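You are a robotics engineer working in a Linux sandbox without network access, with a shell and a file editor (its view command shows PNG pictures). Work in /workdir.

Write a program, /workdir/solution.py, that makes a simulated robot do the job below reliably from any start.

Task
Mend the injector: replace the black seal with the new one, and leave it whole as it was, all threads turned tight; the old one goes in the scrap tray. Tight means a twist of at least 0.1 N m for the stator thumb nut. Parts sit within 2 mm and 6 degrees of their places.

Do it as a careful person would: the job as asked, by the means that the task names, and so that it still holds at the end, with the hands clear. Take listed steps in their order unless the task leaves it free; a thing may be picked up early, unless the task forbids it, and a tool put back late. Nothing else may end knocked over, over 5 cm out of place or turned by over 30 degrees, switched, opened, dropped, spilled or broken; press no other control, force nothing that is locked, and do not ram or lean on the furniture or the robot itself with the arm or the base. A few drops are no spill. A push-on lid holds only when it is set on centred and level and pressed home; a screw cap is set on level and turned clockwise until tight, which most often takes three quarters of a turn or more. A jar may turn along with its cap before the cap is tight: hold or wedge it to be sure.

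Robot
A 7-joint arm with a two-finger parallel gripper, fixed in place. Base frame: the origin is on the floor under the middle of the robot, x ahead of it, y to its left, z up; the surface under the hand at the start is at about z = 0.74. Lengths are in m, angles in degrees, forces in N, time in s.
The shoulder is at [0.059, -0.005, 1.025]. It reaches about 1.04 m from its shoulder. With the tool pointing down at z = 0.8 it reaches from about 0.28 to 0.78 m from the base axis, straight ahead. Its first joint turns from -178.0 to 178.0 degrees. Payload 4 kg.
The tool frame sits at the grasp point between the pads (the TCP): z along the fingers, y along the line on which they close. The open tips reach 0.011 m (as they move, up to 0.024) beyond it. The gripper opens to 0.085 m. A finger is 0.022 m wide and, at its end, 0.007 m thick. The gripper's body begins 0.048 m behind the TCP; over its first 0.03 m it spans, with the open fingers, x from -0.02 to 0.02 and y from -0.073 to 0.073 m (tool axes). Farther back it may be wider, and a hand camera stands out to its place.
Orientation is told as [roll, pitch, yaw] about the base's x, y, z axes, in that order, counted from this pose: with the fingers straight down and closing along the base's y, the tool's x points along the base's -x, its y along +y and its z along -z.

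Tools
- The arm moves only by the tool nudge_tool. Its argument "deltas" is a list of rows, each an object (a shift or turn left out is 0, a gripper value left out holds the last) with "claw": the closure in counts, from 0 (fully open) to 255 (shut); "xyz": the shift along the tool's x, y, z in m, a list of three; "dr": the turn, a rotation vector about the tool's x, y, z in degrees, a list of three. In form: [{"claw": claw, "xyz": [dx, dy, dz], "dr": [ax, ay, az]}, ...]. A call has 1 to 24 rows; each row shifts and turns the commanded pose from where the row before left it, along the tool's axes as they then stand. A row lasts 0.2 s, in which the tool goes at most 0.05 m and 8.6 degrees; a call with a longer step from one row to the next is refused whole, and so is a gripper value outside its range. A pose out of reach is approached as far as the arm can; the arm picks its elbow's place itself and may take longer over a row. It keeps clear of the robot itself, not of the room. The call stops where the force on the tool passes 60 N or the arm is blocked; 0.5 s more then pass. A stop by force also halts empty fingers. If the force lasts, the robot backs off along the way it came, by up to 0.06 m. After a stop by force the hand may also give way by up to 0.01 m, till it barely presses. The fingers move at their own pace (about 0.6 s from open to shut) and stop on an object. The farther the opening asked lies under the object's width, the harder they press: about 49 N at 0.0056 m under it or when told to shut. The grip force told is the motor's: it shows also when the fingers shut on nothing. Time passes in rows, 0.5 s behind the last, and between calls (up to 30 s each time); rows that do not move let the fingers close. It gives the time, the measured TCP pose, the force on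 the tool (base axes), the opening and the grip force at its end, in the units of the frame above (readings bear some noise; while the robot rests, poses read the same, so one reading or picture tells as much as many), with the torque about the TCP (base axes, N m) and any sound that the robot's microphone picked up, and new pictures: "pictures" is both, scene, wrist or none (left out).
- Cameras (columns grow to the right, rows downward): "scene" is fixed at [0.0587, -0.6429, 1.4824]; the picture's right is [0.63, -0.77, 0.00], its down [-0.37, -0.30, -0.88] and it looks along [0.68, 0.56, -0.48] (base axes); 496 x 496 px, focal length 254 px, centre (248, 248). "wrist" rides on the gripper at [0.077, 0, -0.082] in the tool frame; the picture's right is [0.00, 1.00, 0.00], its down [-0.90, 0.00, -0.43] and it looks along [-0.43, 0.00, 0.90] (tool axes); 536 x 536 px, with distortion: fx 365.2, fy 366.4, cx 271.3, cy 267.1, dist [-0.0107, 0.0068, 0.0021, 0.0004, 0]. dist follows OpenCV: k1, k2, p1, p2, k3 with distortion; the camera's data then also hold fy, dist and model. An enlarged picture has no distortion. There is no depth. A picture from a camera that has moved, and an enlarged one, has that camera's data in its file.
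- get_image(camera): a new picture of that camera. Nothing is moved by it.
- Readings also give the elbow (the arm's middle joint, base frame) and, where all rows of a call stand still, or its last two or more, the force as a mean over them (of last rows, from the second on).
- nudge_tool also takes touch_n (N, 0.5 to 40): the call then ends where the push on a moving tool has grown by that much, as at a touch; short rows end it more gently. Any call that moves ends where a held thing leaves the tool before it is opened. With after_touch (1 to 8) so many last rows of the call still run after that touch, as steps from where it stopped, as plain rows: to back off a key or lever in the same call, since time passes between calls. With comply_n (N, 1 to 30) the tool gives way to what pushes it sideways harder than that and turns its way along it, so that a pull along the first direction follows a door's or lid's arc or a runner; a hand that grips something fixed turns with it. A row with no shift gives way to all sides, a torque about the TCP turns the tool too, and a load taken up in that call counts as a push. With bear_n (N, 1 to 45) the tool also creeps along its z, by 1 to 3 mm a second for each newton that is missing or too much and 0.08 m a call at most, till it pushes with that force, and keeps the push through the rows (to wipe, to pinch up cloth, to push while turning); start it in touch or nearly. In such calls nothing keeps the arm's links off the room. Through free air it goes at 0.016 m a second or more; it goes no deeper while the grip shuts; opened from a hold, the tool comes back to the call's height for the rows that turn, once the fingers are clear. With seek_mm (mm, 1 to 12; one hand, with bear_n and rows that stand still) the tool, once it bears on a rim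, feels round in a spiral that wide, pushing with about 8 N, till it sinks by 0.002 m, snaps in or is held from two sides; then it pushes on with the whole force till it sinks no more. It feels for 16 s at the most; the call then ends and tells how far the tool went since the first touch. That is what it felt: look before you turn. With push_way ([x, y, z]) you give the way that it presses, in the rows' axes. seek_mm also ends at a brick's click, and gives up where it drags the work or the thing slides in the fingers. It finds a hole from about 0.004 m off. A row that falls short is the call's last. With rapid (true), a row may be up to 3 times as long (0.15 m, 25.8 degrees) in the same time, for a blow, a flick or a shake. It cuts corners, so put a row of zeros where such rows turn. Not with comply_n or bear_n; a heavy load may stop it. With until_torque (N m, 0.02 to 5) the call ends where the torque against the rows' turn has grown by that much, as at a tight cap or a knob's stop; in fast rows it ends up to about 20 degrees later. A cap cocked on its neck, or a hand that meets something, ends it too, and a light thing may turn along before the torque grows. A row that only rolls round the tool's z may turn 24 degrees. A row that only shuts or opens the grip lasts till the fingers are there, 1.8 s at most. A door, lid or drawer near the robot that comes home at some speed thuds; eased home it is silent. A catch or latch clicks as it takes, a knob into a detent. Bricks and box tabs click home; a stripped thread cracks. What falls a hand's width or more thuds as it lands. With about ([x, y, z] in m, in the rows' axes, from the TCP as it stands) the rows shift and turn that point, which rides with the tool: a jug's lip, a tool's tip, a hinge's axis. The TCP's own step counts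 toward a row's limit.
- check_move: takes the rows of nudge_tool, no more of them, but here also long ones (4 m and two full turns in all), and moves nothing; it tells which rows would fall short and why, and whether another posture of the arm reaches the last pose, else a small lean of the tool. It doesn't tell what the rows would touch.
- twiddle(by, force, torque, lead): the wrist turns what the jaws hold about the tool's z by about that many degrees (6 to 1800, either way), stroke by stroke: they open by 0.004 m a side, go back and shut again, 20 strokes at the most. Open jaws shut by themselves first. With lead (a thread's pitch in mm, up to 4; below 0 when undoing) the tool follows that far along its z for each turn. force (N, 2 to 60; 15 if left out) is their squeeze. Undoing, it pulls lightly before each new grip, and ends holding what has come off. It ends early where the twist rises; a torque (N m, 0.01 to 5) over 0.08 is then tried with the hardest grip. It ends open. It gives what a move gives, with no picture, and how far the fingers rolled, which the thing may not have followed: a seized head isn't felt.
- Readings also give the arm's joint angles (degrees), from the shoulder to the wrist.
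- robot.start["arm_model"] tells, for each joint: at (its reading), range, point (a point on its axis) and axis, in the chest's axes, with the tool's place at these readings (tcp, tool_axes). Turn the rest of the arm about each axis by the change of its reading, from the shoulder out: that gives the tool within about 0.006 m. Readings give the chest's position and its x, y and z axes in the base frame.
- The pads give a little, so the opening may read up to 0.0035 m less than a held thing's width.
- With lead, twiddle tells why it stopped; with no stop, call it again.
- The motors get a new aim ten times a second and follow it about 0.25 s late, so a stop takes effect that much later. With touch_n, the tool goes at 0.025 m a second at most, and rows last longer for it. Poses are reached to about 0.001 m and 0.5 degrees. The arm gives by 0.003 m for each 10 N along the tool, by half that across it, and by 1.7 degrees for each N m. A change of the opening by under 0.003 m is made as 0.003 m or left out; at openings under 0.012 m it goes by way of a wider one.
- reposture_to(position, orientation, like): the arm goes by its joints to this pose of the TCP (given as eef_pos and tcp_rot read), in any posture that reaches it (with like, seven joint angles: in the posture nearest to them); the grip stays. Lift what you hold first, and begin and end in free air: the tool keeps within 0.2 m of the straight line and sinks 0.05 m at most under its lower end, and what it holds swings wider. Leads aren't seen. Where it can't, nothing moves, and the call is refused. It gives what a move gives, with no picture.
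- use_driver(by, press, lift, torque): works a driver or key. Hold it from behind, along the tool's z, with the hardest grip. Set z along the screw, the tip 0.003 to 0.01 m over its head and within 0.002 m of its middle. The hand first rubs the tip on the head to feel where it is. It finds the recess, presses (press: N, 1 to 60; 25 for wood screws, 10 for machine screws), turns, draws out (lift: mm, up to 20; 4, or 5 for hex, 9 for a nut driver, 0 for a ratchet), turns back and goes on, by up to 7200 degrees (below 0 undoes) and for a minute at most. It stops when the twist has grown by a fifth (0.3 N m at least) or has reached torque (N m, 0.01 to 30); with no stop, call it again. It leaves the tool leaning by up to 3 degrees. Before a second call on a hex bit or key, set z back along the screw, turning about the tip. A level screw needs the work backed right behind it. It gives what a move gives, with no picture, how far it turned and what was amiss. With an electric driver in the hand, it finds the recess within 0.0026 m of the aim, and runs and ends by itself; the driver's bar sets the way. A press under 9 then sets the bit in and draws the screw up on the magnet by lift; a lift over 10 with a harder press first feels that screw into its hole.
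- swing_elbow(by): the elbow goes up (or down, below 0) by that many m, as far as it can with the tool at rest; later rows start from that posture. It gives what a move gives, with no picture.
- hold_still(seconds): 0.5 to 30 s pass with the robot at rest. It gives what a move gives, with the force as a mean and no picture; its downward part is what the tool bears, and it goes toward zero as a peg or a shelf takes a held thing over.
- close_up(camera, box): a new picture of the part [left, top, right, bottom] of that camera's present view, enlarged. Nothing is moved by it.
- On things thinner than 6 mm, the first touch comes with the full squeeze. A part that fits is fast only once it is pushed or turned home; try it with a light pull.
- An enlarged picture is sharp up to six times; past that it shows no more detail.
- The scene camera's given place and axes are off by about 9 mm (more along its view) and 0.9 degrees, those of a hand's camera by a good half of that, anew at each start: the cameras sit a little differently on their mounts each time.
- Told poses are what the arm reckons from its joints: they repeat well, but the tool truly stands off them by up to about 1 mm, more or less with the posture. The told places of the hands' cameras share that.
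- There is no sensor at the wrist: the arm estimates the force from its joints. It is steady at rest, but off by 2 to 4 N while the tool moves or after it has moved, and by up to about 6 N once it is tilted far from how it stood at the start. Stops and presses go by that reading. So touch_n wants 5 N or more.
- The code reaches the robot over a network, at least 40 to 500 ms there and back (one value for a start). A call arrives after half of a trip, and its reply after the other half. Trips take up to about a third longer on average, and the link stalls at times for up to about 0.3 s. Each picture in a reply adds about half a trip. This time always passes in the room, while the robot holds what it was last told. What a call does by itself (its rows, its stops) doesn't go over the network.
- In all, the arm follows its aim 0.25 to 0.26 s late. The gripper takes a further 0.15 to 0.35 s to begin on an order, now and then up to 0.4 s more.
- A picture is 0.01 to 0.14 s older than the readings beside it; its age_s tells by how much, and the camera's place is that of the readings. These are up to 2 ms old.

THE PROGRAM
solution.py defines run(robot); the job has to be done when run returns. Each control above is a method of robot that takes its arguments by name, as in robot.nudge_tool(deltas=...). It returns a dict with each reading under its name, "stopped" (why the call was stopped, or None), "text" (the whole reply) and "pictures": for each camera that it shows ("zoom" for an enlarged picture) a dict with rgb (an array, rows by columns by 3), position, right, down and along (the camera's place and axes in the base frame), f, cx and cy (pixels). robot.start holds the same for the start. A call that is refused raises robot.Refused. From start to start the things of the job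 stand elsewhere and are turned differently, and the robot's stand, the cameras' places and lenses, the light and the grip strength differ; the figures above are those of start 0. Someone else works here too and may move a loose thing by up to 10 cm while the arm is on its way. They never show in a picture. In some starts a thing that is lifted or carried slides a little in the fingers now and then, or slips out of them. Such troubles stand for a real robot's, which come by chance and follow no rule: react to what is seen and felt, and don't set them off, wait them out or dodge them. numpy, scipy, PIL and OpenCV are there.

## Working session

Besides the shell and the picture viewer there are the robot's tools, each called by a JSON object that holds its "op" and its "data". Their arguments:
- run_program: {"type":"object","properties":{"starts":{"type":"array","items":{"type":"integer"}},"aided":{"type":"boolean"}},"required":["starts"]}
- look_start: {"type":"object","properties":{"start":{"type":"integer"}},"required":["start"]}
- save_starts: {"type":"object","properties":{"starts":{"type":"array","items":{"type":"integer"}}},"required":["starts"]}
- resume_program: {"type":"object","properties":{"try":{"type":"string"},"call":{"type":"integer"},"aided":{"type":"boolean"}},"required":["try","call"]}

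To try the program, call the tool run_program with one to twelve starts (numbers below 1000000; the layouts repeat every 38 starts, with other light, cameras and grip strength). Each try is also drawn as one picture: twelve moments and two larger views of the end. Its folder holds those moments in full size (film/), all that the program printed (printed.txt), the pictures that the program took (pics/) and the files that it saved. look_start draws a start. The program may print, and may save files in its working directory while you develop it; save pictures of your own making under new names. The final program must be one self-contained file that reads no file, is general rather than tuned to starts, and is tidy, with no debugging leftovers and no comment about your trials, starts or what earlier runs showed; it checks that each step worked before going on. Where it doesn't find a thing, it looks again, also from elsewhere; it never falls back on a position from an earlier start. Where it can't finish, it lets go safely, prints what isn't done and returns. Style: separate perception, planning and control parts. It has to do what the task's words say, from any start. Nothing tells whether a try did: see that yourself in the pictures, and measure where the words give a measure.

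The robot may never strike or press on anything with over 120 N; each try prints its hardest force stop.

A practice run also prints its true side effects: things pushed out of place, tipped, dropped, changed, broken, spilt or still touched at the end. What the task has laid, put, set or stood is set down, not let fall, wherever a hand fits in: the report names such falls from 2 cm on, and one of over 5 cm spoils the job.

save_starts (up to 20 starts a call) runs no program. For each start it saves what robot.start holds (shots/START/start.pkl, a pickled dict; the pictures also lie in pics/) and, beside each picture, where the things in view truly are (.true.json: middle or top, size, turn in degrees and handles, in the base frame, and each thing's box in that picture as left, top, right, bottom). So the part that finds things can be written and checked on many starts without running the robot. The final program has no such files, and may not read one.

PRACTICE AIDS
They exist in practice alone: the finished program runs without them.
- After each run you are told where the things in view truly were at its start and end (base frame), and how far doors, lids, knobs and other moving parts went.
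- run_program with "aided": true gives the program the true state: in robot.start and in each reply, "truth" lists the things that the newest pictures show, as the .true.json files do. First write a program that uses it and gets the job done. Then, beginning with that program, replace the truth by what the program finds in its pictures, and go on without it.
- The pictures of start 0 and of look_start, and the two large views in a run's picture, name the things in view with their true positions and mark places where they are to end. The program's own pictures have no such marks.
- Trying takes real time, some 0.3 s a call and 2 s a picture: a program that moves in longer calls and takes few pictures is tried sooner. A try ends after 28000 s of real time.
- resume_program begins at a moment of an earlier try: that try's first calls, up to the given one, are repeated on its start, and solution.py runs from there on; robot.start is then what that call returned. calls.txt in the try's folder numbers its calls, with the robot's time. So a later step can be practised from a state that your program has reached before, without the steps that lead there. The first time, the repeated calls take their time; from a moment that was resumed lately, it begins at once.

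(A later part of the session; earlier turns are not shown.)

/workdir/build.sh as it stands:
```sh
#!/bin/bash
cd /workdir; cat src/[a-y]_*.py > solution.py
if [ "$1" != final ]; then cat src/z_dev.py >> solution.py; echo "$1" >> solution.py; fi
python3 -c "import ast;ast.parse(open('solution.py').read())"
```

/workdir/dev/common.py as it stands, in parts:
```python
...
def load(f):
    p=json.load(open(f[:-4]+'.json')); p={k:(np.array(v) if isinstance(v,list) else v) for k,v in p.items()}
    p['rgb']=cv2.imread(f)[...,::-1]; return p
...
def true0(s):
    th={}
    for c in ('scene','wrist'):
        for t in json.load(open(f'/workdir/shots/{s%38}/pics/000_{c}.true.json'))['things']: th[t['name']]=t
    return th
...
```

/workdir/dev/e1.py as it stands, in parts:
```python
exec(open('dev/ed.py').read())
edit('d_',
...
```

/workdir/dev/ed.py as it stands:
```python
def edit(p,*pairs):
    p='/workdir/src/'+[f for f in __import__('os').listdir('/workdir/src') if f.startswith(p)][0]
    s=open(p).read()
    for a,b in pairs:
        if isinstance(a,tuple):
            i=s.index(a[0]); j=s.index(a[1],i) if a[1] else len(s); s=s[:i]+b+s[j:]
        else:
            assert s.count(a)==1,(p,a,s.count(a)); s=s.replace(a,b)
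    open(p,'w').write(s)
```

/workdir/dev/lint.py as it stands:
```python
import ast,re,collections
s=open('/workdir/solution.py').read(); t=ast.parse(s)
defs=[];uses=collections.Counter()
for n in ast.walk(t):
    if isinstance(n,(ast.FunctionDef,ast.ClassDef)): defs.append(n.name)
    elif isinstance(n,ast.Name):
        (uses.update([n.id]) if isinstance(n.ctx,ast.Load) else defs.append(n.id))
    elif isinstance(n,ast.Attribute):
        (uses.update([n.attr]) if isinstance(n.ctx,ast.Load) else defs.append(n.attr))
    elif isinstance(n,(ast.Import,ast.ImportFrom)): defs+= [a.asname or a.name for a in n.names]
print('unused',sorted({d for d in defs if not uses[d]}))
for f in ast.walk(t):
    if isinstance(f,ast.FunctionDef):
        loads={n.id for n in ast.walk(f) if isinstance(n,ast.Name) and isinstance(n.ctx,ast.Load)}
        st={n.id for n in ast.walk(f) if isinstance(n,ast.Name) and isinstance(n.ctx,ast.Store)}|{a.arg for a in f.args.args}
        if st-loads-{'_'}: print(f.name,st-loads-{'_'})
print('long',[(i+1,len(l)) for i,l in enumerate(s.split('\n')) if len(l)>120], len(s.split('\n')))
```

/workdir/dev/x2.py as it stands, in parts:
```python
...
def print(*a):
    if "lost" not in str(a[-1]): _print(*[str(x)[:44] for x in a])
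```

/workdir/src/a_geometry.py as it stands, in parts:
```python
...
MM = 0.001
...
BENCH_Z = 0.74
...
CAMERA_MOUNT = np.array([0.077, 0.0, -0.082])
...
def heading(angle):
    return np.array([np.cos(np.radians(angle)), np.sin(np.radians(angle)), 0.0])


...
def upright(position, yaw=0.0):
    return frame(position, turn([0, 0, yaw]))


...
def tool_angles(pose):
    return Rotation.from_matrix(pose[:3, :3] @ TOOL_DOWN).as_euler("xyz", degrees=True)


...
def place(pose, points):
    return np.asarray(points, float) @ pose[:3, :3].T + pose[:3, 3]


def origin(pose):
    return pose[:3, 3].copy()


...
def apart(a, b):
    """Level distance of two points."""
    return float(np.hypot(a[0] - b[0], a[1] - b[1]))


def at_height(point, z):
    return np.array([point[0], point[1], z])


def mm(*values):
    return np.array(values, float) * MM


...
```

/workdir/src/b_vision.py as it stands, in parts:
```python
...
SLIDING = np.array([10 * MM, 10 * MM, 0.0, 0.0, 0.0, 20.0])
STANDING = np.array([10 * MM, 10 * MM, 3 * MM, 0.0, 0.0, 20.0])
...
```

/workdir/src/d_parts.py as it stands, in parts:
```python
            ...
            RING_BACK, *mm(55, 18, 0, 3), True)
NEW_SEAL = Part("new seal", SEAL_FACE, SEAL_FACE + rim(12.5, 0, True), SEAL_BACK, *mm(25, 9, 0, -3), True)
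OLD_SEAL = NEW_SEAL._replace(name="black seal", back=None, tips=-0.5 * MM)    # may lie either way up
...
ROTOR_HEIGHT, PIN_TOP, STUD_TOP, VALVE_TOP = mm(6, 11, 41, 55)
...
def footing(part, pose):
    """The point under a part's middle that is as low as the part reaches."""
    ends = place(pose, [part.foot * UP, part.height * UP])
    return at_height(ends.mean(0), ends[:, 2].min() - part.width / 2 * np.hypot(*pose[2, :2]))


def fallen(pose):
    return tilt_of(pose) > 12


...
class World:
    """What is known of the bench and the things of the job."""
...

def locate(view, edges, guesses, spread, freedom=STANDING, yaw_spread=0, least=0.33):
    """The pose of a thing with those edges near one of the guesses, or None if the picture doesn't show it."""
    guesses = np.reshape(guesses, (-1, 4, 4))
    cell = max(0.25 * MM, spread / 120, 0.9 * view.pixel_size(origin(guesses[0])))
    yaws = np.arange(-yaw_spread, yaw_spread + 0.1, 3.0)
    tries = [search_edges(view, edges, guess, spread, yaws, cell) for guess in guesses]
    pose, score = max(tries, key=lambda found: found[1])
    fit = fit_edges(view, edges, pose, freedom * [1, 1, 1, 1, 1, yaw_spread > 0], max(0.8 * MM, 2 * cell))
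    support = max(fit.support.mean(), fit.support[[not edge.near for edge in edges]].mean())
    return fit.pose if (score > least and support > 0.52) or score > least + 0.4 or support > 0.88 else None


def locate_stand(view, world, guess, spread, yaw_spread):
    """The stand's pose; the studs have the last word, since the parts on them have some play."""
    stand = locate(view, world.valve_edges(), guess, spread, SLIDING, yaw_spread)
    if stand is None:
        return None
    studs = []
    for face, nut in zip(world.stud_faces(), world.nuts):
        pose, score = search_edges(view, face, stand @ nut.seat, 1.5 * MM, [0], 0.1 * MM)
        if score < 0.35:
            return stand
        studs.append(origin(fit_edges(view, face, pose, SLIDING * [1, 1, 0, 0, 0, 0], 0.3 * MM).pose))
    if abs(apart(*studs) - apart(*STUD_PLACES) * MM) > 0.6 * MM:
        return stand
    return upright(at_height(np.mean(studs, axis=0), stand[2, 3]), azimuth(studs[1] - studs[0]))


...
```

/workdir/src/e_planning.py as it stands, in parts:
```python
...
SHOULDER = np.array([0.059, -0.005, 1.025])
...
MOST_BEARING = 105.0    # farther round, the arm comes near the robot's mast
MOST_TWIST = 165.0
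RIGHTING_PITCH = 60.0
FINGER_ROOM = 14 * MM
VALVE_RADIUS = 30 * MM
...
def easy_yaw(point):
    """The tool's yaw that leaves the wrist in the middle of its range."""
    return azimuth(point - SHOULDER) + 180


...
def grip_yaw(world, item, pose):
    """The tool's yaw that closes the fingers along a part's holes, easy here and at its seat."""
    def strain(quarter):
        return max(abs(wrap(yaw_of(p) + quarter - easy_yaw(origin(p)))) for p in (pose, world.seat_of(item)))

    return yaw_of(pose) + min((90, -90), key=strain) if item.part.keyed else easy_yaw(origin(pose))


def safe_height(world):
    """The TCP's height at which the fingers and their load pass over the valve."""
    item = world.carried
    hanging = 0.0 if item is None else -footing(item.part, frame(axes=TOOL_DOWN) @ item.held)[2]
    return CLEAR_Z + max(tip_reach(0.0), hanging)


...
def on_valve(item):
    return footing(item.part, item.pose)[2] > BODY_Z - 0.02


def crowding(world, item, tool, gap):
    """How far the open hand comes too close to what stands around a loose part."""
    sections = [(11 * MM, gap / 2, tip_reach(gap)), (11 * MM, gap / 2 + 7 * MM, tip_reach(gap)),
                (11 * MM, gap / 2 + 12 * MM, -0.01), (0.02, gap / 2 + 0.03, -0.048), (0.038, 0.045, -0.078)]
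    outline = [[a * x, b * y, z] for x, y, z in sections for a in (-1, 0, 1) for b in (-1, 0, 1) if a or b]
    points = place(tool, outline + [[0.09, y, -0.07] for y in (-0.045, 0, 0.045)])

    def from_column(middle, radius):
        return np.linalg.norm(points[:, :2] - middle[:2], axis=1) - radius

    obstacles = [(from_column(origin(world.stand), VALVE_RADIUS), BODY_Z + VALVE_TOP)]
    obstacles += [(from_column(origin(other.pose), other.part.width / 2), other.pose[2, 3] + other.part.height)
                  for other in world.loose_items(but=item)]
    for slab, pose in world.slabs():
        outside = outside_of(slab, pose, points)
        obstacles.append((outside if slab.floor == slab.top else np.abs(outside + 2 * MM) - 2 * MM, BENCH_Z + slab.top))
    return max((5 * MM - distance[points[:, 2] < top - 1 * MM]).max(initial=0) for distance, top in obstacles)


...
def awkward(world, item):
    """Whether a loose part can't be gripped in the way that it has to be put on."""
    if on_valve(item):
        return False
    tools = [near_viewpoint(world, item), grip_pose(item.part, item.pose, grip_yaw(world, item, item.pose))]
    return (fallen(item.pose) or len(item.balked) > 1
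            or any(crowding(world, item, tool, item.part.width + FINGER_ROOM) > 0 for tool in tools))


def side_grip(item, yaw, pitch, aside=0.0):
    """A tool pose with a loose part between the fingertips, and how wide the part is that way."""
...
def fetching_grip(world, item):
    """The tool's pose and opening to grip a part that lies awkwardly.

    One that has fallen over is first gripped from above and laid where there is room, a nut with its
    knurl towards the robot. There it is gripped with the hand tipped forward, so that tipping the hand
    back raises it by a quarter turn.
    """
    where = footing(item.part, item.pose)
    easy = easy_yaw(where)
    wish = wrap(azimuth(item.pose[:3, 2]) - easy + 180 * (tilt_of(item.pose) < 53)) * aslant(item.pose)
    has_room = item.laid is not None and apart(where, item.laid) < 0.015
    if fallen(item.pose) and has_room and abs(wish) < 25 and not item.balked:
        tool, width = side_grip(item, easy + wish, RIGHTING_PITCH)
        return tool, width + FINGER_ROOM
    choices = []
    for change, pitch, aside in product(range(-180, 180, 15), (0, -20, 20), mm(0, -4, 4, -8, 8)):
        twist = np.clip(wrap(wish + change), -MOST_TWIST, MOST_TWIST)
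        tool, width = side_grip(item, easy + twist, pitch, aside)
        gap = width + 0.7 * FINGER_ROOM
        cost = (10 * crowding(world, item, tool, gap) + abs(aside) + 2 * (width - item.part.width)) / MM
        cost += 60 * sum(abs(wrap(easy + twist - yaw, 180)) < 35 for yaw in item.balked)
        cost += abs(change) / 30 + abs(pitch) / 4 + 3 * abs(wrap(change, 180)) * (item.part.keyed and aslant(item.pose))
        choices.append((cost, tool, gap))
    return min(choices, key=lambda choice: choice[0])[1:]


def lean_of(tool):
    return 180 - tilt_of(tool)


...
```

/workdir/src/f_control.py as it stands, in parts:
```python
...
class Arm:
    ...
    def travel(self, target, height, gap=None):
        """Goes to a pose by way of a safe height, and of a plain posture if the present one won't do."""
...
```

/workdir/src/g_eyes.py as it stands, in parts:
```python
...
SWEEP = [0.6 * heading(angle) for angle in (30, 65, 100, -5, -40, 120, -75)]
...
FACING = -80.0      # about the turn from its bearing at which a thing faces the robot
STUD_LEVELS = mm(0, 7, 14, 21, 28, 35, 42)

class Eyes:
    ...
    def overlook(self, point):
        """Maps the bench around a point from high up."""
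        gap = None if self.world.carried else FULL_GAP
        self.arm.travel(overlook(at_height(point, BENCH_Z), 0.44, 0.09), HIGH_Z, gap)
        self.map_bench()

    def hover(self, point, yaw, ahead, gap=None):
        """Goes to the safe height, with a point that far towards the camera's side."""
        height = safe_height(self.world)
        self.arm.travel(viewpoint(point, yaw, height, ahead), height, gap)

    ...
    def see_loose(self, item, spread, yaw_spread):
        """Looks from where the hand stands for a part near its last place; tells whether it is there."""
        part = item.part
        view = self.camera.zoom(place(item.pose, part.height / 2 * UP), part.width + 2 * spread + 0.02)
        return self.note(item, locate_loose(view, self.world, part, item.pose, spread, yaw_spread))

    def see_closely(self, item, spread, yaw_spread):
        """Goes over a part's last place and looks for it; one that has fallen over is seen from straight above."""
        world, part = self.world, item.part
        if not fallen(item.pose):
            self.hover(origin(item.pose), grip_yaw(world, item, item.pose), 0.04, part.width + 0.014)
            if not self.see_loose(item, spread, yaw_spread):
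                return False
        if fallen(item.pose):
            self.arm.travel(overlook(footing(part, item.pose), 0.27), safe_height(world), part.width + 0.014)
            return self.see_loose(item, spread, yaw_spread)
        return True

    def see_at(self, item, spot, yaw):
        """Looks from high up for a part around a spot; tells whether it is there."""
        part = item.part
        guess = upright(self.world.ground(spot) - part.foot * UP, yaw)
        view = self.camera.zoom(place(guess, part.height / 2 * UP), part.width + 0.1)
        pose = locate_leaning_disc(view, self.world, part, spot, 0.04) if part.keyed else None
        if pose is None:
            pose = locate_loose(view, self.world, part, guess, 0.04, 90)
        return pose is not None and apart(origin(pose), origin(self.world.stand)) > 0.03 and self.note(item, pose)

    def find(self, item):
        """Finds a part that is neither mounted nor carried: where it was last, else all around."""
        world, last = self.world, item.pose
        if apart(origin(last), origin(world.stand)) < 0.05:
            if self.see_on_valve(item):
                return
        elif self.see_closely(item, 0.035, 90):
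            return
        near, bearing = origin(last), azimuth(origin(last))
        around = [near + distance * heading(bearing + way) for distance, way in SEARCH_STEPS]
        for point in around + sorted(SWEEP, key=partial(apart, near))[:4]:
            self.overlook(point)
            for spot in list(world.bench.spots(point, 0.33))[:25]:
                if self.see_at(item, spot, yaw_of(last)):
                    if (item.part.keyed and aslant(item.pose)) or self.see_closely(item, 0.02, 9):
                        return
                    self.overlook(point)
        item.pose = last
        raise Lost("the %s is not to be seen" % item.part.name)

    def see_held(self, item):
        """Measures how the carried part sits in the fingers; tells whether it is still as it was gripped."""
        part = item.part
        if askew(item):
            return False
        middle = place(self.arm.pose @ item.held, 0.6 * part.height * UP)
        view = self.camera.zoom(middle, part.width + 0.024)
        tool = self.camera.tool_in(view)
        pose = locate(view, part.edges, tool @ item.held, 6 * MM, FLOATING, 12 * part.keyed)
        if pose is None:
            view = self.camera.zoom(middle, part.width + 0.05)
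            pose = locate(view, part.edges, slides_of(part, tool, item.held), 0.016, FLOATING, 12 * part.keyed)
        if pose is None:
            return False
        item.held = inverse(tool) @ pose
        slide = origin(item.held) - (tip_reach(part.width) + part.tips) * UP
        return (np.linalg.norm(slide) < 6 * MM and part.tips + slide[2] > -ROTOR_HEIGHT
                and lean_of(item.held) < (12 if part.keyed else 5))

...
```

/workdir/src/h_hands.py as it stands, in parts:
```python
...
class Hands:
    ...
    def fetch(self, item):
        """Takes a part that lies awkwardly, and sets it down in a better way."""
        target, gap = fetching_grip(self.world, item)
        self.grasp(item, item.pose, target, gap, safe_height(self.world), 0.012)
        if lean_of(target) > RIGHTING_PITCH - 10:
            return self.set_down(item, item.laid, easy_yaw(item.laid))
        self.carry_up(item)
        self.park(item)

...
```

```bash
cd /workdir && cat > /tmp/e.py <<'E'
exec(open('dev/ed.py').read())
edit('d_', ('''def locate(view, edges, guesses, spread, freedom=STANDING, yaw_spread=0, least=0.33):
    """The pose of a thing with those edges near one of the guesses, or None if the picture doesn't show it."""
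''','''def locate(view, edges, guesses, spread, freedom=STANDING, yaw_spread=0, least=0.33, margin=0.4):
    """The pose of a thing with those edges near one of the guesses, or None if the picture doesn't show it.

    A match needs the least score and a fair fit, or else a score that is higher by the margin.
    """
'''),
("or score > least + 0.4 or","or score > least + margin or"),
("guess, spread, SLIDING, yaw_spread)\n    if stand is None","guess, spread, SLIDING, yaw_spread, margin=0.22)\n    if stand is None"),
("SEAL_BACK, *mm(25, 9, 0, -3), True)","SEAL_BACK, *mm(25, 9, 0, -1.5), True)"))
edit('g_', ("part.tips + slide[2] > -ROTOR_HEIGHT","part.tips + slide[2] > -MOST_OVERHANG"),
("STUD_LEVELS = mm(","MOST_OVERHANG = 4 * MM      # fingertips that reach farther past a seal land on the rotor\nSTUD_LEVELS = mm("))
E
python3 /tmp/e.py && ./build.sh "" && python3 dev/lint.py; cat dev/tight.py
```

```text
unused ['_', '__getattr__', '__init__', 'drop']
long [(1799, 165), (1800, 132), (1817, 262), (1819, 157), (1826, 209), (1833, 133), (1849, 138), (1851, 167), (1855, 130), (1859, 147), (1870, 164), (1871, 150), (1872, 135), (1893, 176), (1894, 191), (1909, 238)] 1912
exec(open('dev/common.py').read())
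for run in sys.argv[1:]:
    tr=trace(run); out=[]; last=None
    for r in tr:
        if r.get('truth'): last=r['truth']
    for i,r in enumerate(tr):
        if r['call']=='twiddle' and r.get('stopped'):
            out.append('%s:%s'%(r['n'],'OK' if 'rose to the torque' in r['stopped'] else r['stopped'][:40]))
    xs=[]
    for i,r in enumerate(tr):
        if 'start_thread' in r['by'] and 'start_thread' not in tr[i-1]['by']:
            q=[x for x in tr[:i] if x.get('truth') and 'see_held' in x['by']]
            if not q: continue
            p=np.array(r['eef_pos']); n=min([t for t in q[-1]['truth'] if 'nut' in t['name']],key=lambda t:apart(t['centre'],p))
            later=[t for x in tr[i:] for t in (x.get('truth') or []) if 'nut' in t['name'] and apart(t['centre'],p)<0.005]
            if later: xs.append((int((n['yaw']-later[-1]['yaw'])%360),later[-1]['centre'][2]))
    print(run,xs,out)
```

{"op": "run_program", "data": {"starts": [124,125,126,127,128,129,130,131,132,133,134,135]}}

```text
start 124: the program ran to its end; ended at 1010 s after 404 calls; force stops 0; side effects: none; picture: runs/033_start124/film.png
truly, at the start (base frame, m): valve stand middle [0.582, 0.381, 0.791], turned -28.0 degrees; new seal middle [0.306, 0.71, 0.759], turned -66.0 degrees; stator ring middle [0.582, 0.381, 0.811], turned -28.0 degrees; stator head middle [0.582, 0.381, 0.827], turned -28.0 degrees; scrap top [0.454, 0.576, 0.744], turned 151.0 degrees
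truly, at the end (base frame, m): valve stand middle [0.581, 0.381, 0.791], turned -28.0 degrees; stator ring middle [0.582, 0.381, 0.811], turned -29.0 degrees; stator head middle [0.581, 0.381, 0.827], turned -28.0 degrees; stator thumb nut middle [0.563, 0.391, 0.846], turned 161.0 degrees; stator thumb nut middle [0.6, 0.371, 0.846], turned 170.0 degrees; black seal middle [0.448, 0.574, 0.748], turned 57.0 degrees; scrap top [0.454, 0.576, 0.744], turned 151.0 degrees; scrap tray middle [0.454, 0.576, 0.754], turned 151.0 degrees
Trouble: a part slipped from the fingers
The injector is mended.

start 125: the program ran to its end; ended at 2447 s after 580 calls; force stops 0; side effects: none; picture: runs/033_start125/film.png
truly, at the start (base frame, m): valve stand middle [0.635, 0.309, 0.791], turned -78.0 degrees; new seal middle [0.235, 0.544, 0.759], turned -73.0 degrees; stator ring middle [0.635, 0.309, 0.811], turned -78.0 degrees; stator head middle [0.635, 0.309, 0.827], turned -78.0 degrees; stator thumb nut middle [0.631, 0.33, 0.846], turned -78.0 degrees; stator thumb nut middle [0.64, 0.289, 0.846], turned -78.0 degrees; scrap top [0.392, 0.457, 0.744], turned -23.0 degrees
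truly, at the end (base frame, m): valve stand middle [0.635, 0.309, 0.791], turned -78.0 degrees; new seal middle [0.723, 0.606, 0.744], turned 32.0 degrees; stator ring middle [0.508, 0.423, 0.749], turned -63.0 degrees; stator head middle [0.504, 0.235, 0.75], turned -78.0 degrees; stator thumb nut middle [0.644, 0.159, 0.751], turned -6.0 degrees; black seal middle [0.388, 0.459, 0.748], turned -126.0 degrees; scrap top [0.392, 0.458, 0.744], turned -23.0 degrees
Trouble: a part slipped from the fingers
Trouble: the new seal is not to be seen
Trouble: the new seal is not to be seen
Not done: put on the new seal; put on the stator ring; put on the stator head; screw on a thumb nut; screw on

start 126: the program ran to its end; ended at 916 s after 412 calls; force stops 0; side effects: none; picture: runs/033_start126/film.png
truly, at the start (base frame, m): valve stand middle [0.625, 0.221, 0.791], turned -59.0 degrees; new seal middle [0.441, 0.548, 0.759], turned -35.0 degrees; stator ring middle [0.625, 0.221, 0.811], turned -59.0 degrees; stator head middle [0.625, 0.221, 0.827], turned -59.0 degrees; stator thumb nut middle [0.615, 0.239, 0.846], turned -59.0 degrees; stator thumb nut middle [0.636, 0.203, 0.846], turned -59.0 degrees; scrap top [0.565, 0.463, 0.744], turned -66.0 degrees
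truly, at the end (base frame, m): valve stand middle [0.626, 0.221, 0.791], turned -59.0 degrees; stator ring middle [0.626, 0.221, 0.811], turned -60.0 degrees; stator head middle [0.625, 0.221, 0.827], turned -59.0 degrees; stator thumb nut middle [0.615, 0.239, 0.846], turned 147.0 degrees; stator thumb nut middle [0.636, 0.203, 0.846], turned 159.0 degrees; black seal middle [0.566, 0.469, 0.748], turned 42.0 degrees; scrap top [0.566, 0.463, 0.744], turned -66.0 degrees; scrap tray middle [0.566, 0.463, 0.754], turned -66.0 degrees
Trouble: a part slipped from the fingers
The injector is mended.

start 127: the program ran to its end; ended at 1176 s after 409 calls; force stops 0; side effects: none; picture: runs/033_start127/film.png
truly, at the start (base frame, m): valve stand middle [0.53, 0.16, 0.791], turned -112.0 degrees; new seal middle [0.306, 0.544, 0.759], turned -15.0 degrees; stator ring middle [0.53, 0.16, 0.811], turned -112.0 degrees; stator head middle [0.53, 0.16, 0.827], turned -112.0 degrees; stator thumb nut middle [0.537, 0.179, 0.846], turned -112.0 degrees; scrap top [0.446, 0.409, 0.744], turned 36.0 degrees; scrap tray middle [0.446, 0.409, 0.754], turned 36.0 degrees; seal board middle [0.306, 0.544, 0.747], turned -15.0 degrees
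truly, at the end (base frame, m): valve stand middle [0.531, 0.159, 0.791], turned -113.0 degrees; stator ring middle [0.531, 0.158, 0.811], turned -112.0 degrees; stator head middle [0.53, 0.158, 0.827], turned -114.0 degrees; stator thumb nut middle [0.539, 0.178, 0.846], turned 99.0 degrees; stator thumb nut middle [0.523, 0.139, 0.846], turned 111.0 degrees; black seal middle [0.466, 0.402, 0.748], turned -134.0 degrees; scrap top [0.45, 0.405, 0.744], turned 35.0 degrees; scrap tray middle [0.45, 0.405, 0.754], turned 35.0 degrees
The injector is mended.

start 128: the program ran to its end; ended at 1020 s after 423 calls; force stops 0; side effects: none; picture: runs/033_start128/film.png
truly, at the start (base frame, m): valve stand middle [0.599, -0.345, 0.791], turned -146.0 degrees; new seal middle [0.517, 0.069, 0.759], turned -80.0 degrees; stator ring middle [0.599, -0.345, 0.811], turned -146.0 degrees; stator head middle [0.599, -0.345, 0.827], turned -146.0 degrees; stator thumb nut middle [0.617, -0.333, 0.846], turned -146.0 degrees; scrap top [0.501, -0.1, 0.744], turned -99.0 degrees; scrap tray middle [0.501, -0.1, 0.754], turned -99.0 degrees; seal board middle [0.517, 0.069, 0.747], turned -80.0 degrees
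truly, at the end (base frame, m): valve stand middle [0.599, -0.344, 0.791], turned -146.0 degrees; stator ring middle [0.599, -0.345, 0.811], turned -145.0 degrees; stator head middle [0.599, -0.345, 0.827], turned -147.0 degrees; stator thumb nut middle [0.617, -0.333, 0.846], turned 31.0 degrees; stator thumb nut middle [0.582, -0.356, 0.846], turned 48.0 degrees; black seal middle [0.503, -0.106, 0.748], turned 168.0 degrees; scrap top [0.501, -0.1, 0.744], turned -99.0 degrees; scrap tray middle [0.501, -0.1, 0.754], turned -99.0 degrees; seal board middle [0.517, 0.069, 0.747], turned -80.0 degrees
Trouble: the fingers missed the thumb nut
The injector is mended.

start 129: the program ran to its end; ended at 1021 s after 403 calls; force stops 0; side effects: none; picture: runs/033_start129/film.png
truly, at the start (base frame, m): valve stand middle [0.66, 0.233, 0.791], turned -63.0 degrees; new seal middle [0.455, 0.5, 0.759], turned -73.0 degrees; stator ring middle [0.66, 0.233, 0.811], turned -63.0 degrees; stator head middle [0.66, 0.233, 0.827], turned -63.0 degrees; stator thumb nut middle [0.651, 0.252, 0.846], turned -63.0 degrees; stator thumb nut middle [0.669, 0.215, 0.846], turned -63.0 degrees; scrap top [0.58, 0.4, 0.744], turned -102.0 degrees; seal board middle [0.455, 0.5, 0.747], turned -73.0 degrees
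truly, at the end (base frame, m): valve stand middle [0.66, 0.233, 0.791], turned -63.0 degrees; stator ring middle [0.66, 0.234, 0.811], turned -64.0 degrees; stator head middle [0.66, 0.234, 0.827], turned -63.0 degrees; stator thumb nut middle [0.651, 0.252, 0.846], turned 123.0 degrees; stator thumb nut middle [0.669, 0.214, 0.846], turned 142.0 degrees; black seal middle [0.581, 0.402, 0.748], turned 38.0 degrees; scrap top [0.58, 0.4, 0.744], turned -102.0 degrees; scrap tray middle [0.58, 0.4, 0.754], turned -102.0 degrees; seal board middle [0.455, 0.5, 0.747], turned -73.0 degrees
Trouble: the stator ring is not where it was
The injector is mended.

start 130: the program ran to its end; ended at 900 s after 387 calls; force stops 0; side effects: none; picture: runs/033_start130/film.png
truly, at the start (base frame, m): valve stand middle [0.574, 0.319, 0.791], turned -55.0 degrees; new seal middle [0.332, 0.56, 0.759], turned -66.0 degrees; stator ring middle [0.574, 0.319, 0.811], turned -55.0 degrees; stator head middle [0.574, 0.319, 0.827], turned -55.0 degrees; scrap top [0.45, 0.476, 0.744], turned -159.0 degrees
truly, at the end (base frame, m): valve stand middle [0.574, 0.319, 0.791], turned -55.0 degrees; stator ring middle [0.574, 0.319, 0.811], turned -56.0 degrees; stator head middle [0.574, 0.318, 0.827], turned -55.0 degrees; stator thumb nut middle [0.562, 0.336, 0.846], turned 150.0 degrees; stator thumb nut middle [0.586, 0.301, 0.846], turned 151.0 degrees; black seal middle [0.454, 0.477, 0.748], turned 51.0 degrees; scrap top [0.45, 0.476, 0.744], turned -159.0 degrees; scrap tray middle [0.45, 0.476, 0.754], turned -159.0 degrees; seal board middle [0.332, 0.56, 0.747], turned -66.0 degrees
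The injector is mended.

start 131: the program ran to its end; ended at 1100 s after 397 calls; force stops 0; side effects: none; picture: runs/033_start131/film.png
truly, at the start (base frame, m): valve stand middle [0.669, 0.257, 0.791], turned -80.0 degrees; new seal middle [0.406, 0.511, 0.759], turned -34.0 degrees; stator ring middle [0.669, 0.257, 0.811], turned -80.0 degrees; stator head middle [0.669, 0.257, 0.827], turned -80.0 degrees; stator thumb nut middle [0.666, 0.278, 0.846], turned -80.0 degrees; stator thumb nut middle [0.673, 0.236, 0.846], turned -80.0 degrees; scrap top [0.547, 0.424, 0.744], turned 142.0 degrees; seal board middle [0.406, 0.511, 0.747], turned -34.0 degrees
truly, at the end (base frame, m): valve stand middle [0.669, 0.257, 0.791], turned -80.0 degrees; stator ring middle [0.67, 0.257, 0.811], turned -81.0 degrees; stator head middle [0.669, 0.257, 0.827], turned -79.0 degrees; stator thumb nut middle [0.666, 0.278, 0.846], turned 100.0 degrees; stator thumb nut middle [0.673, 0.236, 0.846], turned 104.0 degrees; scrap tray middle [0.548, 0.425, 0.754], turned 142.0 degrees
The injector is mended.

start 132: the program ran to its end; ended at 927 s after 406 calls; force stops 0; side effects: none; picture: runs/033_start132/film.png
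truly, at the start (base frame, m): valve stand middle [0.547, 0.328, 0.791], turned -92.0 degrees; new seal middle [0.279, 0.546, 0.759], turned -26.0 degrees; stator ring middle [0.547, 0.328, 0.811], turned -92.0 degrees; stator head middle [0.547, 0.328, 0.827], turned -92.0 degrees; stator thumb nut middle [0.547, 0.349, 0.846], turned -92.0 degrees; stator thumb nut middle [0.546, 0.307, 0.846], turned -92.0 degrees; scrap top [0.404, 0.431, 0.744], turned 132.0 degrees; scrap tray middle [0.404, 0.431, 0.754], turned 132.0 degrees; seal board middle [0.279, 0.546, 0.747], turned -26.0 degrees
truly, at the end (base frame, m): valve stand middle [0.546, 0.328, 0.791], turned -92.0 degrees; stator ring middle [0.547, 0.328, 0.811], turned -91.0 degrees; stator head middle [0.546, 0.329, 0.827], turned -93.0 degrees; stator thumb nut middle [0.547, 0.349, 0.846], turned 107.0 degrees; stator thumb nut middle [0.546, 0.307, 0.846], turned 124.0 degrees; black seal middle [0.404, 0.434, 0.748], turned -129.0 degrees; scrap top [0.404, 0.431, 0.744], turned 132.0 degrees; scrap tray middle [0.404, 0.431, 0.754], turned 132.0 degrees; seal board middle [0.279, 0.546, 0.747], turned -26.0 degrees
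Trouble: the stator ring is not where it was
The injector is mended.

start 133: the program ran to its end; ended at 999 s after 445 calls; force stops 0; side effects: none; picture: runs/033_start133/film.png
truly, at the start (base frame, m): valve stand middle [0.65, 0.303, 0.791], turned -45.0 degrees; new seal middle [0.326, 0.582, 0.759], turned -15.0 degrees; stator ring middle [0.65, 0.303, 0.811], turned -45.0 degrees; stator head middle [0.65, 0.303, 0.827], turned -45.0 degrees; stator thumb nut middle [0.636, 0.318, 0.846], turned -45.0 degrees; scrap top [0.502, 0.513, 0.744], turned -64.0 degrees
truly, at the end (base frame, m): valve stand middle [0.65, 0.303, 0.791], turned -45.0 degrees; stator ring middle [0.651, 0.303, 0.811], turned -45.0 degrees; stator head middle [0.651, 0.303, 0.827], turned -44.0 degrees; stator thumb nut middle [0.636, 0.318, 0.846], turned 145.0 degrees; stator thumb nut middle [0.665, 0.288, 0.846], turned 166.0 degrees; black seal middle [0.509, 0.51, 0.748], turned 49.0 degrees; scrap top [0.503, 0.514, 0.744], turned -64.0 degrees; scrap tray middle [0.503, 0.514, 0.754], turned -64.0 degrees
Trouble: a part slipped from the fingers
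Trouble: a part slipped from the fingers
The injector is mended.

start 134: the program ran to its end; ended at 986 s after 423 calls; force stops 0; side effects: none; picture: runs/033_start134/film.png
truly, at the start (base frame, m): valve stand middle [0.633, 0.388, 0.791], turned -41.0 degrees; new seal middle [0.338, 0.653, 0.759], turned -61.0 degrees; stator ring middle [0.633, 0.388, 0.811], turned -41.0 degrees; stator head middle [0.633, 0.388, 0.827], turned -41.0 degrees; stator thumb nut middle [0.617, 0.401, 0.846], turned -41.0 degrees; stator thumb nut middle [0.648, 0.374, 0.846], turned -41.0 degrees; scrap top [0.413, 0.5, 0.744], turned 160.0 degrees; scrap tray middle [0.413, 0.5, 0.754], turned 160.0 degrees; seal board middle [0.338, 0.653, 0.747], turned -61.0 degrees
truly, at the end (base frame, m): valve stand middle [0.633, 0.388, 0.791], turned -41.0 degrees; stator ring middle [0.633, 0.388, 0.811], turned -40.0 degrees; stator head middle [0.633, 0.388, 0.827], turned -42.0 degrees; stator thumb nut middle [0.617, 0.401, 0.846], turned 155.0 degrees; stator thumb nut middle [0.649, 0.374, 0.846], turned 156.0 degrees; black seal middle [0.416, 0.498, 0.748], turned 55.0 degrees; scrap top [0.413, 0.5, 0.744], turned 160.0 degrees; scrap tray middle [0.413, 0.5, 0.754], turned 160.0 degrees
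Trouble: a part slipped from the fingers
The injector is mended.

start 135: the program ran to its end; ended at 913 s after 410 calls; force stops 0; side effects: none; picture: runs/033_start135/film.png
truly, at the start (base frame, m): valve stand middle [0.688, 0.264, 0.791], turned -86.0 degrees; new seal middle [0.396, 0.568, 0.759], turned -76.0 degrees; stator ring middle [0.688, 0.264, 0.811], turned -86.0 degrees; stator head middle [0.688, 0.264, 0.827], turned -86.0 degrees; stator thumb nut middle [0.686, 0.285, 0.846], turned -86.0 degrees; stator thumb nut middle [0.689, 0.243, 0.846], turned -86.0 degrees; scrap top [0.492, 0.427, 0.744], turned 81.0 degrees; scrap tray middle [0.492, 0.427, 0.754], turned 81.0 degrees; seal board middle [0.396, 0.568, 0.747], turned -76.0 degrees
truly, at the end (base frame, m): valve stand middle [0.688, 0.264, 0.791], turned -87.0 degrees; stator ring middle [0.688, 0.265, 0.811], turned -86.0 degrees; stator head middle [0.688, 0.265, 0.827], turned -86.0 degrees; stator thumb nut middle [0.686, 0.285, 0.846], turned 105.0 degrees; stator thumb nut middle [0.689, 0.243, 0.846], turned 106.0 degrees; black seal middle [0.497, 0.435, 0.748], turned -135.0 degrees; scrap top [0.492, 0.427, 0.744], turned 81.0 degrees; scrap tray middle [0.492, 0.427, 0.754], turned 81.0 degrees
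The injector is mended.
```

```bash
cd /workdir; grep -n -B8 -A6 "PRINT Trouble: a part" runs/033_start125/log.txt | cut -c1-170; grep -E "find|leaning|see_at.* ok" runs/033_start125/log.txt | grep -v NONE | cut -c1-170 | tail; echo; grep -B6 -A8 "PRINT Trouble" runs/033_start128/log.txt | cut -c1-170; echo; grep -E "tray|black" runs/033_start131/log.txt runs/033_start127/log.txt | cut -c14-190; grep -h "insert new seal" runs/033*/log.txt | sed -E 's/.*miss//' | tr '\n' ' '
```

```text
69-c175 p30 t460 r823       see_loose pick_up NONE 0.51 [0.14 0.14 0.99 1.  ] d [ 0.47 -0.32 15.87] yaw 9.4 tilt 0.0
70-c175 p30 t460 r823       see_loose pick_up ok 0.9 [1.   1.   0.97 1.  ] d [ 0.47 -0.33 15.87] yaw 0.0 tilt 0.0
71-c187 p30 t477 r839    draw_up new seal True held [ 0.04  0.32 21.73] lean 0.3
72-c189 p31 t479 r845       see_held carry_up ok 0.65 [1.   0.73 0.74 0.97] d [-0.26 -0.45 -0.29] yaw 0.2 tilt 2.8
73-c189 p31 t479 r845    see_held new seal True held [-0.41  0.06 22.01] lean 2.9
74-c189 p31 t479 r845    pick_up new seal  held [-0.41  0.06 22.01] lean 2.9
75-c190 p31 t481 r848    see_valve [] RAISED Slipped('a part slipped from the fingers')
76-c190 p31 t481 r848    insert ['new seal'] RAISED Slipped('a part slipped from the fingers')
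77:c190 p31 t481 r848 PRINT Trouble: a part slipped from the fingers
78-c193 p31 t486 r853    recover 
79-c193 p31 t486 r853 === step 6 put on the new seal
80-c195 p32 t488 r858       see_loose see_closely NONE 0.21 [0.04 0.18 0.17 0.26] d [ 23.02 -24.59  -0.07] yaw 62.6 tilt 0.0
81-c195 p32 t488 r860       see_loose see_closely NONE 0.26 [0.24 0.32 0.14 0.07] d [ 24.62 -16.92   0.12] yaw -1.3 tilt 0.0
82-c199 p34 t494 r877       see_at find NONE 0.28 [0.11 0.14 0.2  0.06] d [-26.82  22.62   7.89] yaw -63.7 tilt 0.0
83-c199 p34 t494 r879       see_at find NONE 0.3 [0.   0.23 0.15 0.05] d [-26.13  24.25  -0.02] yaw -68.2 tilt 0.0
c509 p324 t2020 r3750       leaning [387.68 456.32 754.36] 36.6 -92.86 []
c512 p327 t2020 r3789       see_at find ok 0.48 [0.29 0.4  0.91 0.43] d [12.65 -4.84 22.22] yaw -4.8 tilt 0.0
c531 p345 t2172 r4015       leaning [385.73 460.67 754.88] 30.92 175.41 []
c542 p355 t2280 r4122       see_at find ok 0.88 [0.39 1.   0.95 0.06] d [-4.33 -9.65 -1.58] yaw -49.3 tilt 0.0
c543 p356 t2280 r4133       see_at find ok 0.88 [0.75 1.   1.   0.  ] d [14.13 20.75 -3.31] yaw -49.0 tilt 0.0
c558 p371 t2280 r4262       see_at find ok 0.85 [0.82 0.93 1.   1.  ] d [23.16 21.35  3.8 ] yaw -51.8 tilt 0.0
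c559 p372 t2280 r4269       leaning [388.12 456.81 753.82] 36.02 -78.03 []
c574 p384 t2416 r4356       see_at find ok 0.79 [0.54 0.86 0.76 0.75] d [-1.02 13.14  0.3 ] yaw -49.4 tilt 0.0
c575 p385 t2416 r4366       see_at find ok 0.79 [0.43 1.   0.74 0.72] d [  1.4  -18.92  -0.03] yaw -49.3 tilt 0.0
c577 p387 t2416 r4385    find ['new seal'] RAISED Lost('the new seal is not to be seen')

c286 p51 t604 r1052       see_loose see_closely NONE 0.36 [1.   0.03 0.09] d [ 1.17 -0.71  0.  ] yaw 0.0 tilt 0.0
c286 p51 t604 r1053       see_loose see_closely ok 0.73 [1.   0.5  0.63] d [ 1.11 -0.59  0.  ] yaw 0.0 tilt 0.0
c286 p51 t604 r1053    find thumb nut  [ 618.06 -108.73  740.  ] tilt 0 az 0
c289 p52 t610 r1060       see_loose pick_up NONE 0.3 [1.   0.03 0.02] d [-0.13 -0.26  0.  ] yaw 0.0 tilt 0.0
c289 p52 t610 r1060       see_loose pick_up ok 0.73 [1.   0.38 0.58] d [-0.35  0.03  0.  ] yaw 0.0 tilt 0.0
c295 p52 t619 r1068    pick_up ['thumb nut'] RAISED Trouble('the fingers missed the thumb nut')
c295 p52 t619 r1068 PRINT Trouble: the fingers missed the thumb nut
c298 p52 t628 r1077    recover 
c298 p52 t628 r1077 === step 9 screw on a thumb nut
c300 p53 t630 r1080       see_loose see_closely NONE 0.0582 [0.   0.01 0.  ] d [-26.11  23.     0.  ] yaw 0.0 tilt 0.0
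c300 p53 t630 r1081       see_loose see_closely NONE 0.0363 [0.01 0.   0.  ] d [-28.39  19.57   0.  ] yaw 0.0 tilt 0.0
c304 p55 t635 r1090       see_at find NONE 0.46 [1.   0.06 0.2 ] d [ 2.55 -2.67  0.  ] yaw 0.0 tilt 0.0
c304 p55 t635 r1090       see_at find ok 0.73 [1.   0.44 0.62] d [ 2.79 -2.92  0.  ] yaw 0.0 tilt 0.0
c306 p56 t639 r1094       see_loose see_closely NONE 0.32 [1.   0.04 0.08] d [0.24 0.21 0.  ] yaw 0.0 tilt 0.0
c306 p56 t639 r1095       see_loose see_closely ok 0.72 [1.   0.43 0.45] d [0.16 0.34 0.  ] yaw 0.0 tilt 0.0

t131/log.txt:c0 p1 t0 r0 === step 0 find the valve, the tray and the new seal
t131/log.txt:c3 p2 t10 r12    find_slab  scrap tray [548. 422. 740.]
t131/log.txt:c134 p23 t413 r801 === step 5 lay the black seal in the scrap tray
t131/log.txt:c152 p24 t444 r833    draw_up black seal True held [ 0.06  0.12 23.24] lean 0.1
t131/log.txt:c154 p25 t445 r838    see_held black seal True held [ 0.27 -0.07 22.66] lean 0.5
t131/log.txt:c154 p25 t445 r838    lift_off black seal  held [ 0.27 -0.07 22.66] lean 0.5
t131/log.txt:c159 p27 t456 r859    see_held black seal True held [ 0.42 -0.17 22.74] lean 0.3
t131/log.txt:c164 p27 t467 r872    set_down black seal  [548.41 419.46 744.  ] tilt 0 az -0
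t131/log.txt:c167 p28 t471 r879    lies_in_tray black seal True
t127/log.txt:c0 p1 t0 r0 === step 0 find the valve, the tray and the new seal
t127/log.txt:c3 p2 t9 r13    find_slab  scrap tray [460. 406. 740.]
t127/log.txt:c134 p23 t386 r737 === step 5 lay the black seal in the scrap tray
t127/log.txt:c147 p24 t410 r762    draw_up black seal True held [-0.34 -0.06 23.44] lean 0.3
t127/log.txt:c149 p25 t411 r767    see_held black seal True held [-0.27 -0.23 22.9 ] lean 0.2
t127/log.txt:c149 p25 t411 r767    lift_off black seal  held [-0.27 -0.23 22.9 ] lean 0.2
t127/log.txt:c154 p27 t422 r786    see_held black seal True held [-0.34 -0.44 22.8 ] lean 0.2
t127/log.txt:c159 p27 t432 r799    set_down black seal  [461.62 405.67 744.  ] tilt 0 az -0
t127/log.txt:c162 p28 t436 r803    lies_in_tray black seal True
 [-0.45 -0.06  1.92]  [ 0.23 -0.05  0.45]  [-1.66  1.08  0.25]  [0.6  0.44 1.2 ]  [0.27 0.16 0.67]  [-0.05 -0.21  0.8 ]  [-0.97  0.45  0.44]  [0.44 0.35 0.39]  [0.2  0.26 0.  ]  [ 0.17 -0.06  0.06]  [0.58 0.74 0.89] 
```

View /workdir/runs/033_start125/film.png

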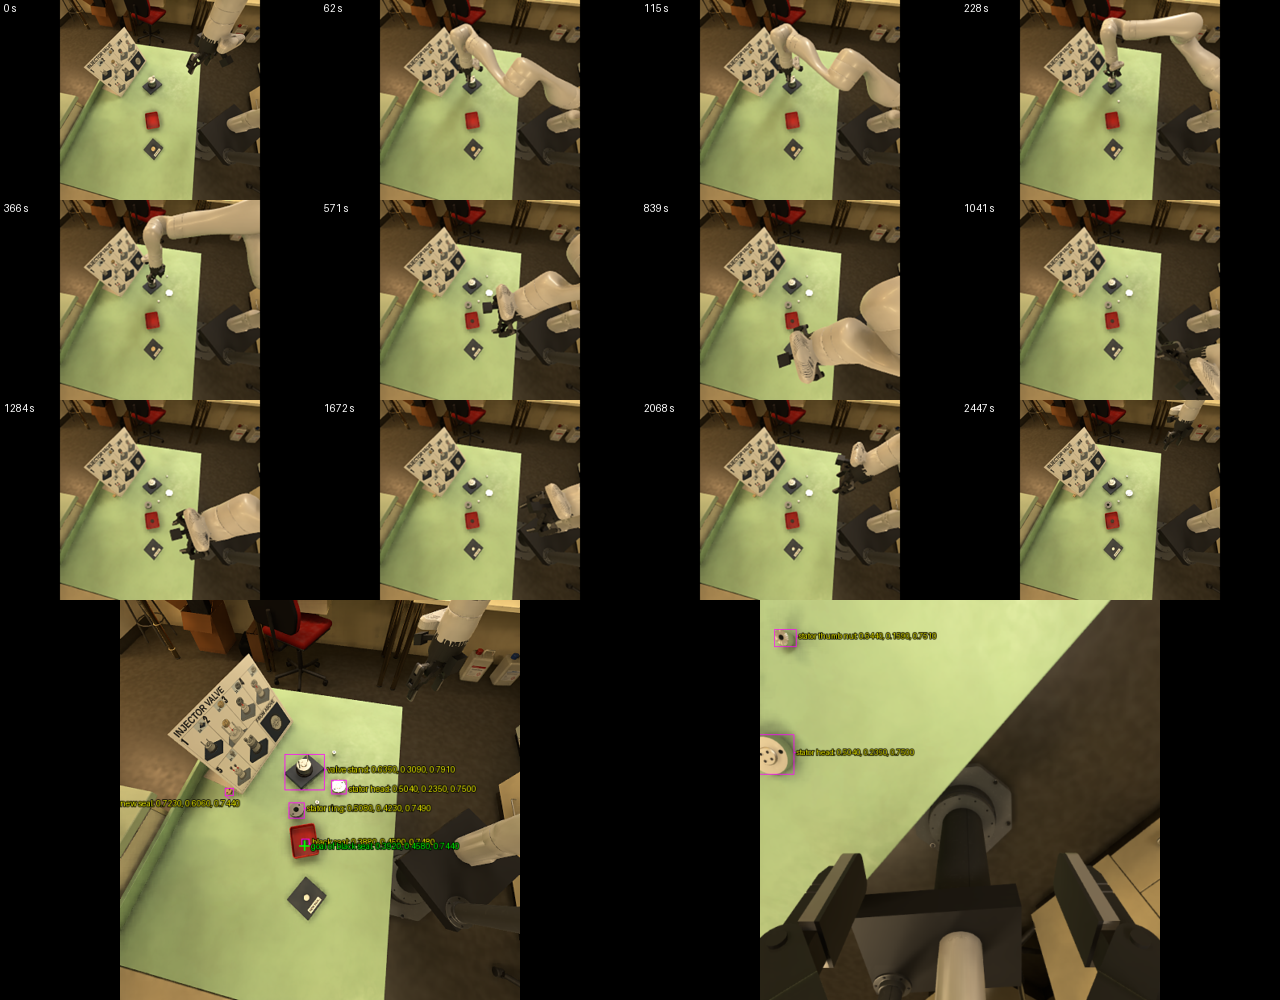

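```bash
cd /workdir && cat > /tmp/e.py <<'E'
exec(open('dev/ed.py').read())
edit('e_', ("MOST_TWIST = 165.0\n","MOST_TWIST = 165.0\nUPRIGHT_REACH = 0.79    # farther out, the hand has to lean a good deal\n"),
('''def crowding(world''','''def remote(pose):
    return apart(origin(pose), SHOULDER) > UPRIGHT_REACH


def crowding(world'''),
('''    if on_valve(item):
        return False
    tools = [''','''    if on_valve(item):
        return False
    if fallen(item.pose) or remote(item.pose) or len(item.balked) > 1:
        return True
    tools = ['''),
('''    return (fallen(item.pose) or len(item.balked) > 1
            or any(crowding(world, item, tool, item.part.width + FINGER_ROOM) > 0 for tool in tools))
''','''    return any(crowding(world, item, tool, item.part.width + FINGER_ROOM) > 0 for tool in tools)
'''),
('''"""The tool's pose and opening to grip a part that lies awkwardly.''','''"""The tool's pose and opening to grip a part that lies awkwardly, and whether that is to stand it up.'''),
("        return tool, width + FINGER_ROOM\n","        return tool, width + FINGER_ROOM, True\n"),
("(0, -20, 20), mm(0, -4, 4, -8, 8))","(0, -20, 20, 40), mm(0, -4, 4, -8, 8))"),
('''        choices.append((cost, tool, gap))
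''','''        cost += 4 * np.abs(tool_angles(tool)[:2] - [0, pitch]).sum()
        choices.append((cost, tool, gap, False))
'''),
('''        tool, width = side_grip(item, easy + twist, pitch, aside)
''','''        if remote(item.pose) and abs(twist) > 45:
            continue
        tool, width = side_grip(item, easy + twist, pitch, aside)
'''))
edit('h_', ("target, gap = fetching_grip(self.world, item)","target, gap, righting = fetching_grip(self.world, item)"),
("        if lean_of(target) > RIGHTING_PITCH - 10:\n","        if righting:\n"))
edit('g_', (('''    def see_closely(''','''    def see_at('''),'''    def see_closely(self, item, spread, yaw_spread):
        """Goes over a part's last place and looks for it; if it is far out or has fallen over, from straight above."""
        world, part = self.world, item.part
        if not fallen(item.pose) and not remote(item.pose):
            self.hover(origin(item.pose), grip_yaw(world, item, item.pose), 0.04, part.width + 0.014)
            if not self.see_loose(item, spread, yaw_spread):
                return False
            if not fallen(item.pose):
                return True
        self.arm.travel(overlook(footing(part, item.pose), 0.27), safe_height(world), part.width + 0.014)
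        return self.see_loose(item, spread, yaw_spread)

'''),
('''        for point in around + sorted(SWEEP, key=partial(apart, near))[:4]:
''','''        far = [0.85 * heading(bearing + way) for way in (0, -30, 30)]
        for point in around + far + sorted(SWEEP, key=partial(apart, near))[:4]:
'''))
E
python3 /tmp/e.py; cat > dev/t33.py <<'E'
exec(open('dev/common.py').read())
print(max(apart(true0(s)['new seal']['centre'],SHOULDER) for s in range(38) if 'new seal' in true0(s)), max(apart(true0(s)['valve stand']['centre'],SHOULDER) for s in range(38) if 'valve stand' in true0(s)))
st=pickle.load(open('runs/033_start125/state6.pkl','rb')); w=World(); w.stand,w.tray,w.board,w.bench.classes,w.inland=st['world']
import time
for item in (w.new_seal,w.ring,w.nuts[0]):
    item.mounted=False
    for r in (0.76,0.8,0.85,0.9,0.95,0.99):
        item.pose=upright(at_height(SHOULDER+r*heading(42),BENCH_Z),32); t=time.time()
        try:
            tool,gap,_=fetching_grip(w,item); print(item.part.name,r,tool_angles(tool).round(1),easy_yaw(origin(tool)).round(),gap.round(4),(origin(tool)-origin(item.pose))/MM,'%.1fs'%(time.time()-t), tool_angles(overlook(origin(item.pose),0.27)).round())
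        except Trouble as e: print(r,e)
    item.pose=None
p=overlook(at_height(0.85*heading(50),BENCH_Z),0.44,0.09); print(origin(p),tool_angles(p),place(p,CAMERA_MOUNT))
E
python3 dev/t33.py
```

```text
0.75646149935076 0.7055388012008978
new seal 0.76 [   0.   20. -138.] 222.0 0.0344 [-3.299 -2.971 26.861] 2.1s [   0.   25. -138.]
new seal 0.8 [   0.   20. -138.] 222.0 0.0344 [-3.299 -2.971 26.861] 0.6s [   0.   25. -138.]
new seal 0.85 [   0.   40. -138.] 222.0 0.0344 [-6.519 -5.87  26.086] 0.8s [   0.   25. -138.]
0.9 a place is out of reach
0.95 a place is out of reach
0.99 a place is out of reach
stator ring 0.76 [   0.   20. -138.] 222.0 0.064 [-2.282 -2.055 23.101] 2.0s [   0.   25. -138.]
stator ring 0.8 [   0.   20. -138.] 222.0 0.064 [-2.282 -2.055 23.101] 0.7s [   0.   25. -138.]
stator ring 0.85 [   0.   40. -138.] 222.0 0.064 [-4.607 -4.149 23.02 ] 1.1s [   0.   25. -138.]
0.9 a place is out of reach
0.95 a place is out of reach
0.99 a place is out of reach
thumb nut 0.76 [   0.   20. -138.] 222.0 0.0265 [-3.395 -3.057 33.912] 3.0s [   0.   25. -138.]
thumb nut 0.8 [   0.   20. -138.] 222.0 0.0265 [-3.395 -3.057 33.912] 0.7s [   0.   25. -138.]
thumb nut 0.85 [   0.   40. -138.] 222.0 0.0265 [-6.699 -6.032 32.448] 1.4s [   0.   25. -138.]
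0.9 a place is out of reach
0.95 a place is out of reach
0.99 a place is out of reach
[0.472 0.551 1.073] [   0.      25.    -126.604] [0.493 0.579 1.18 ]
```

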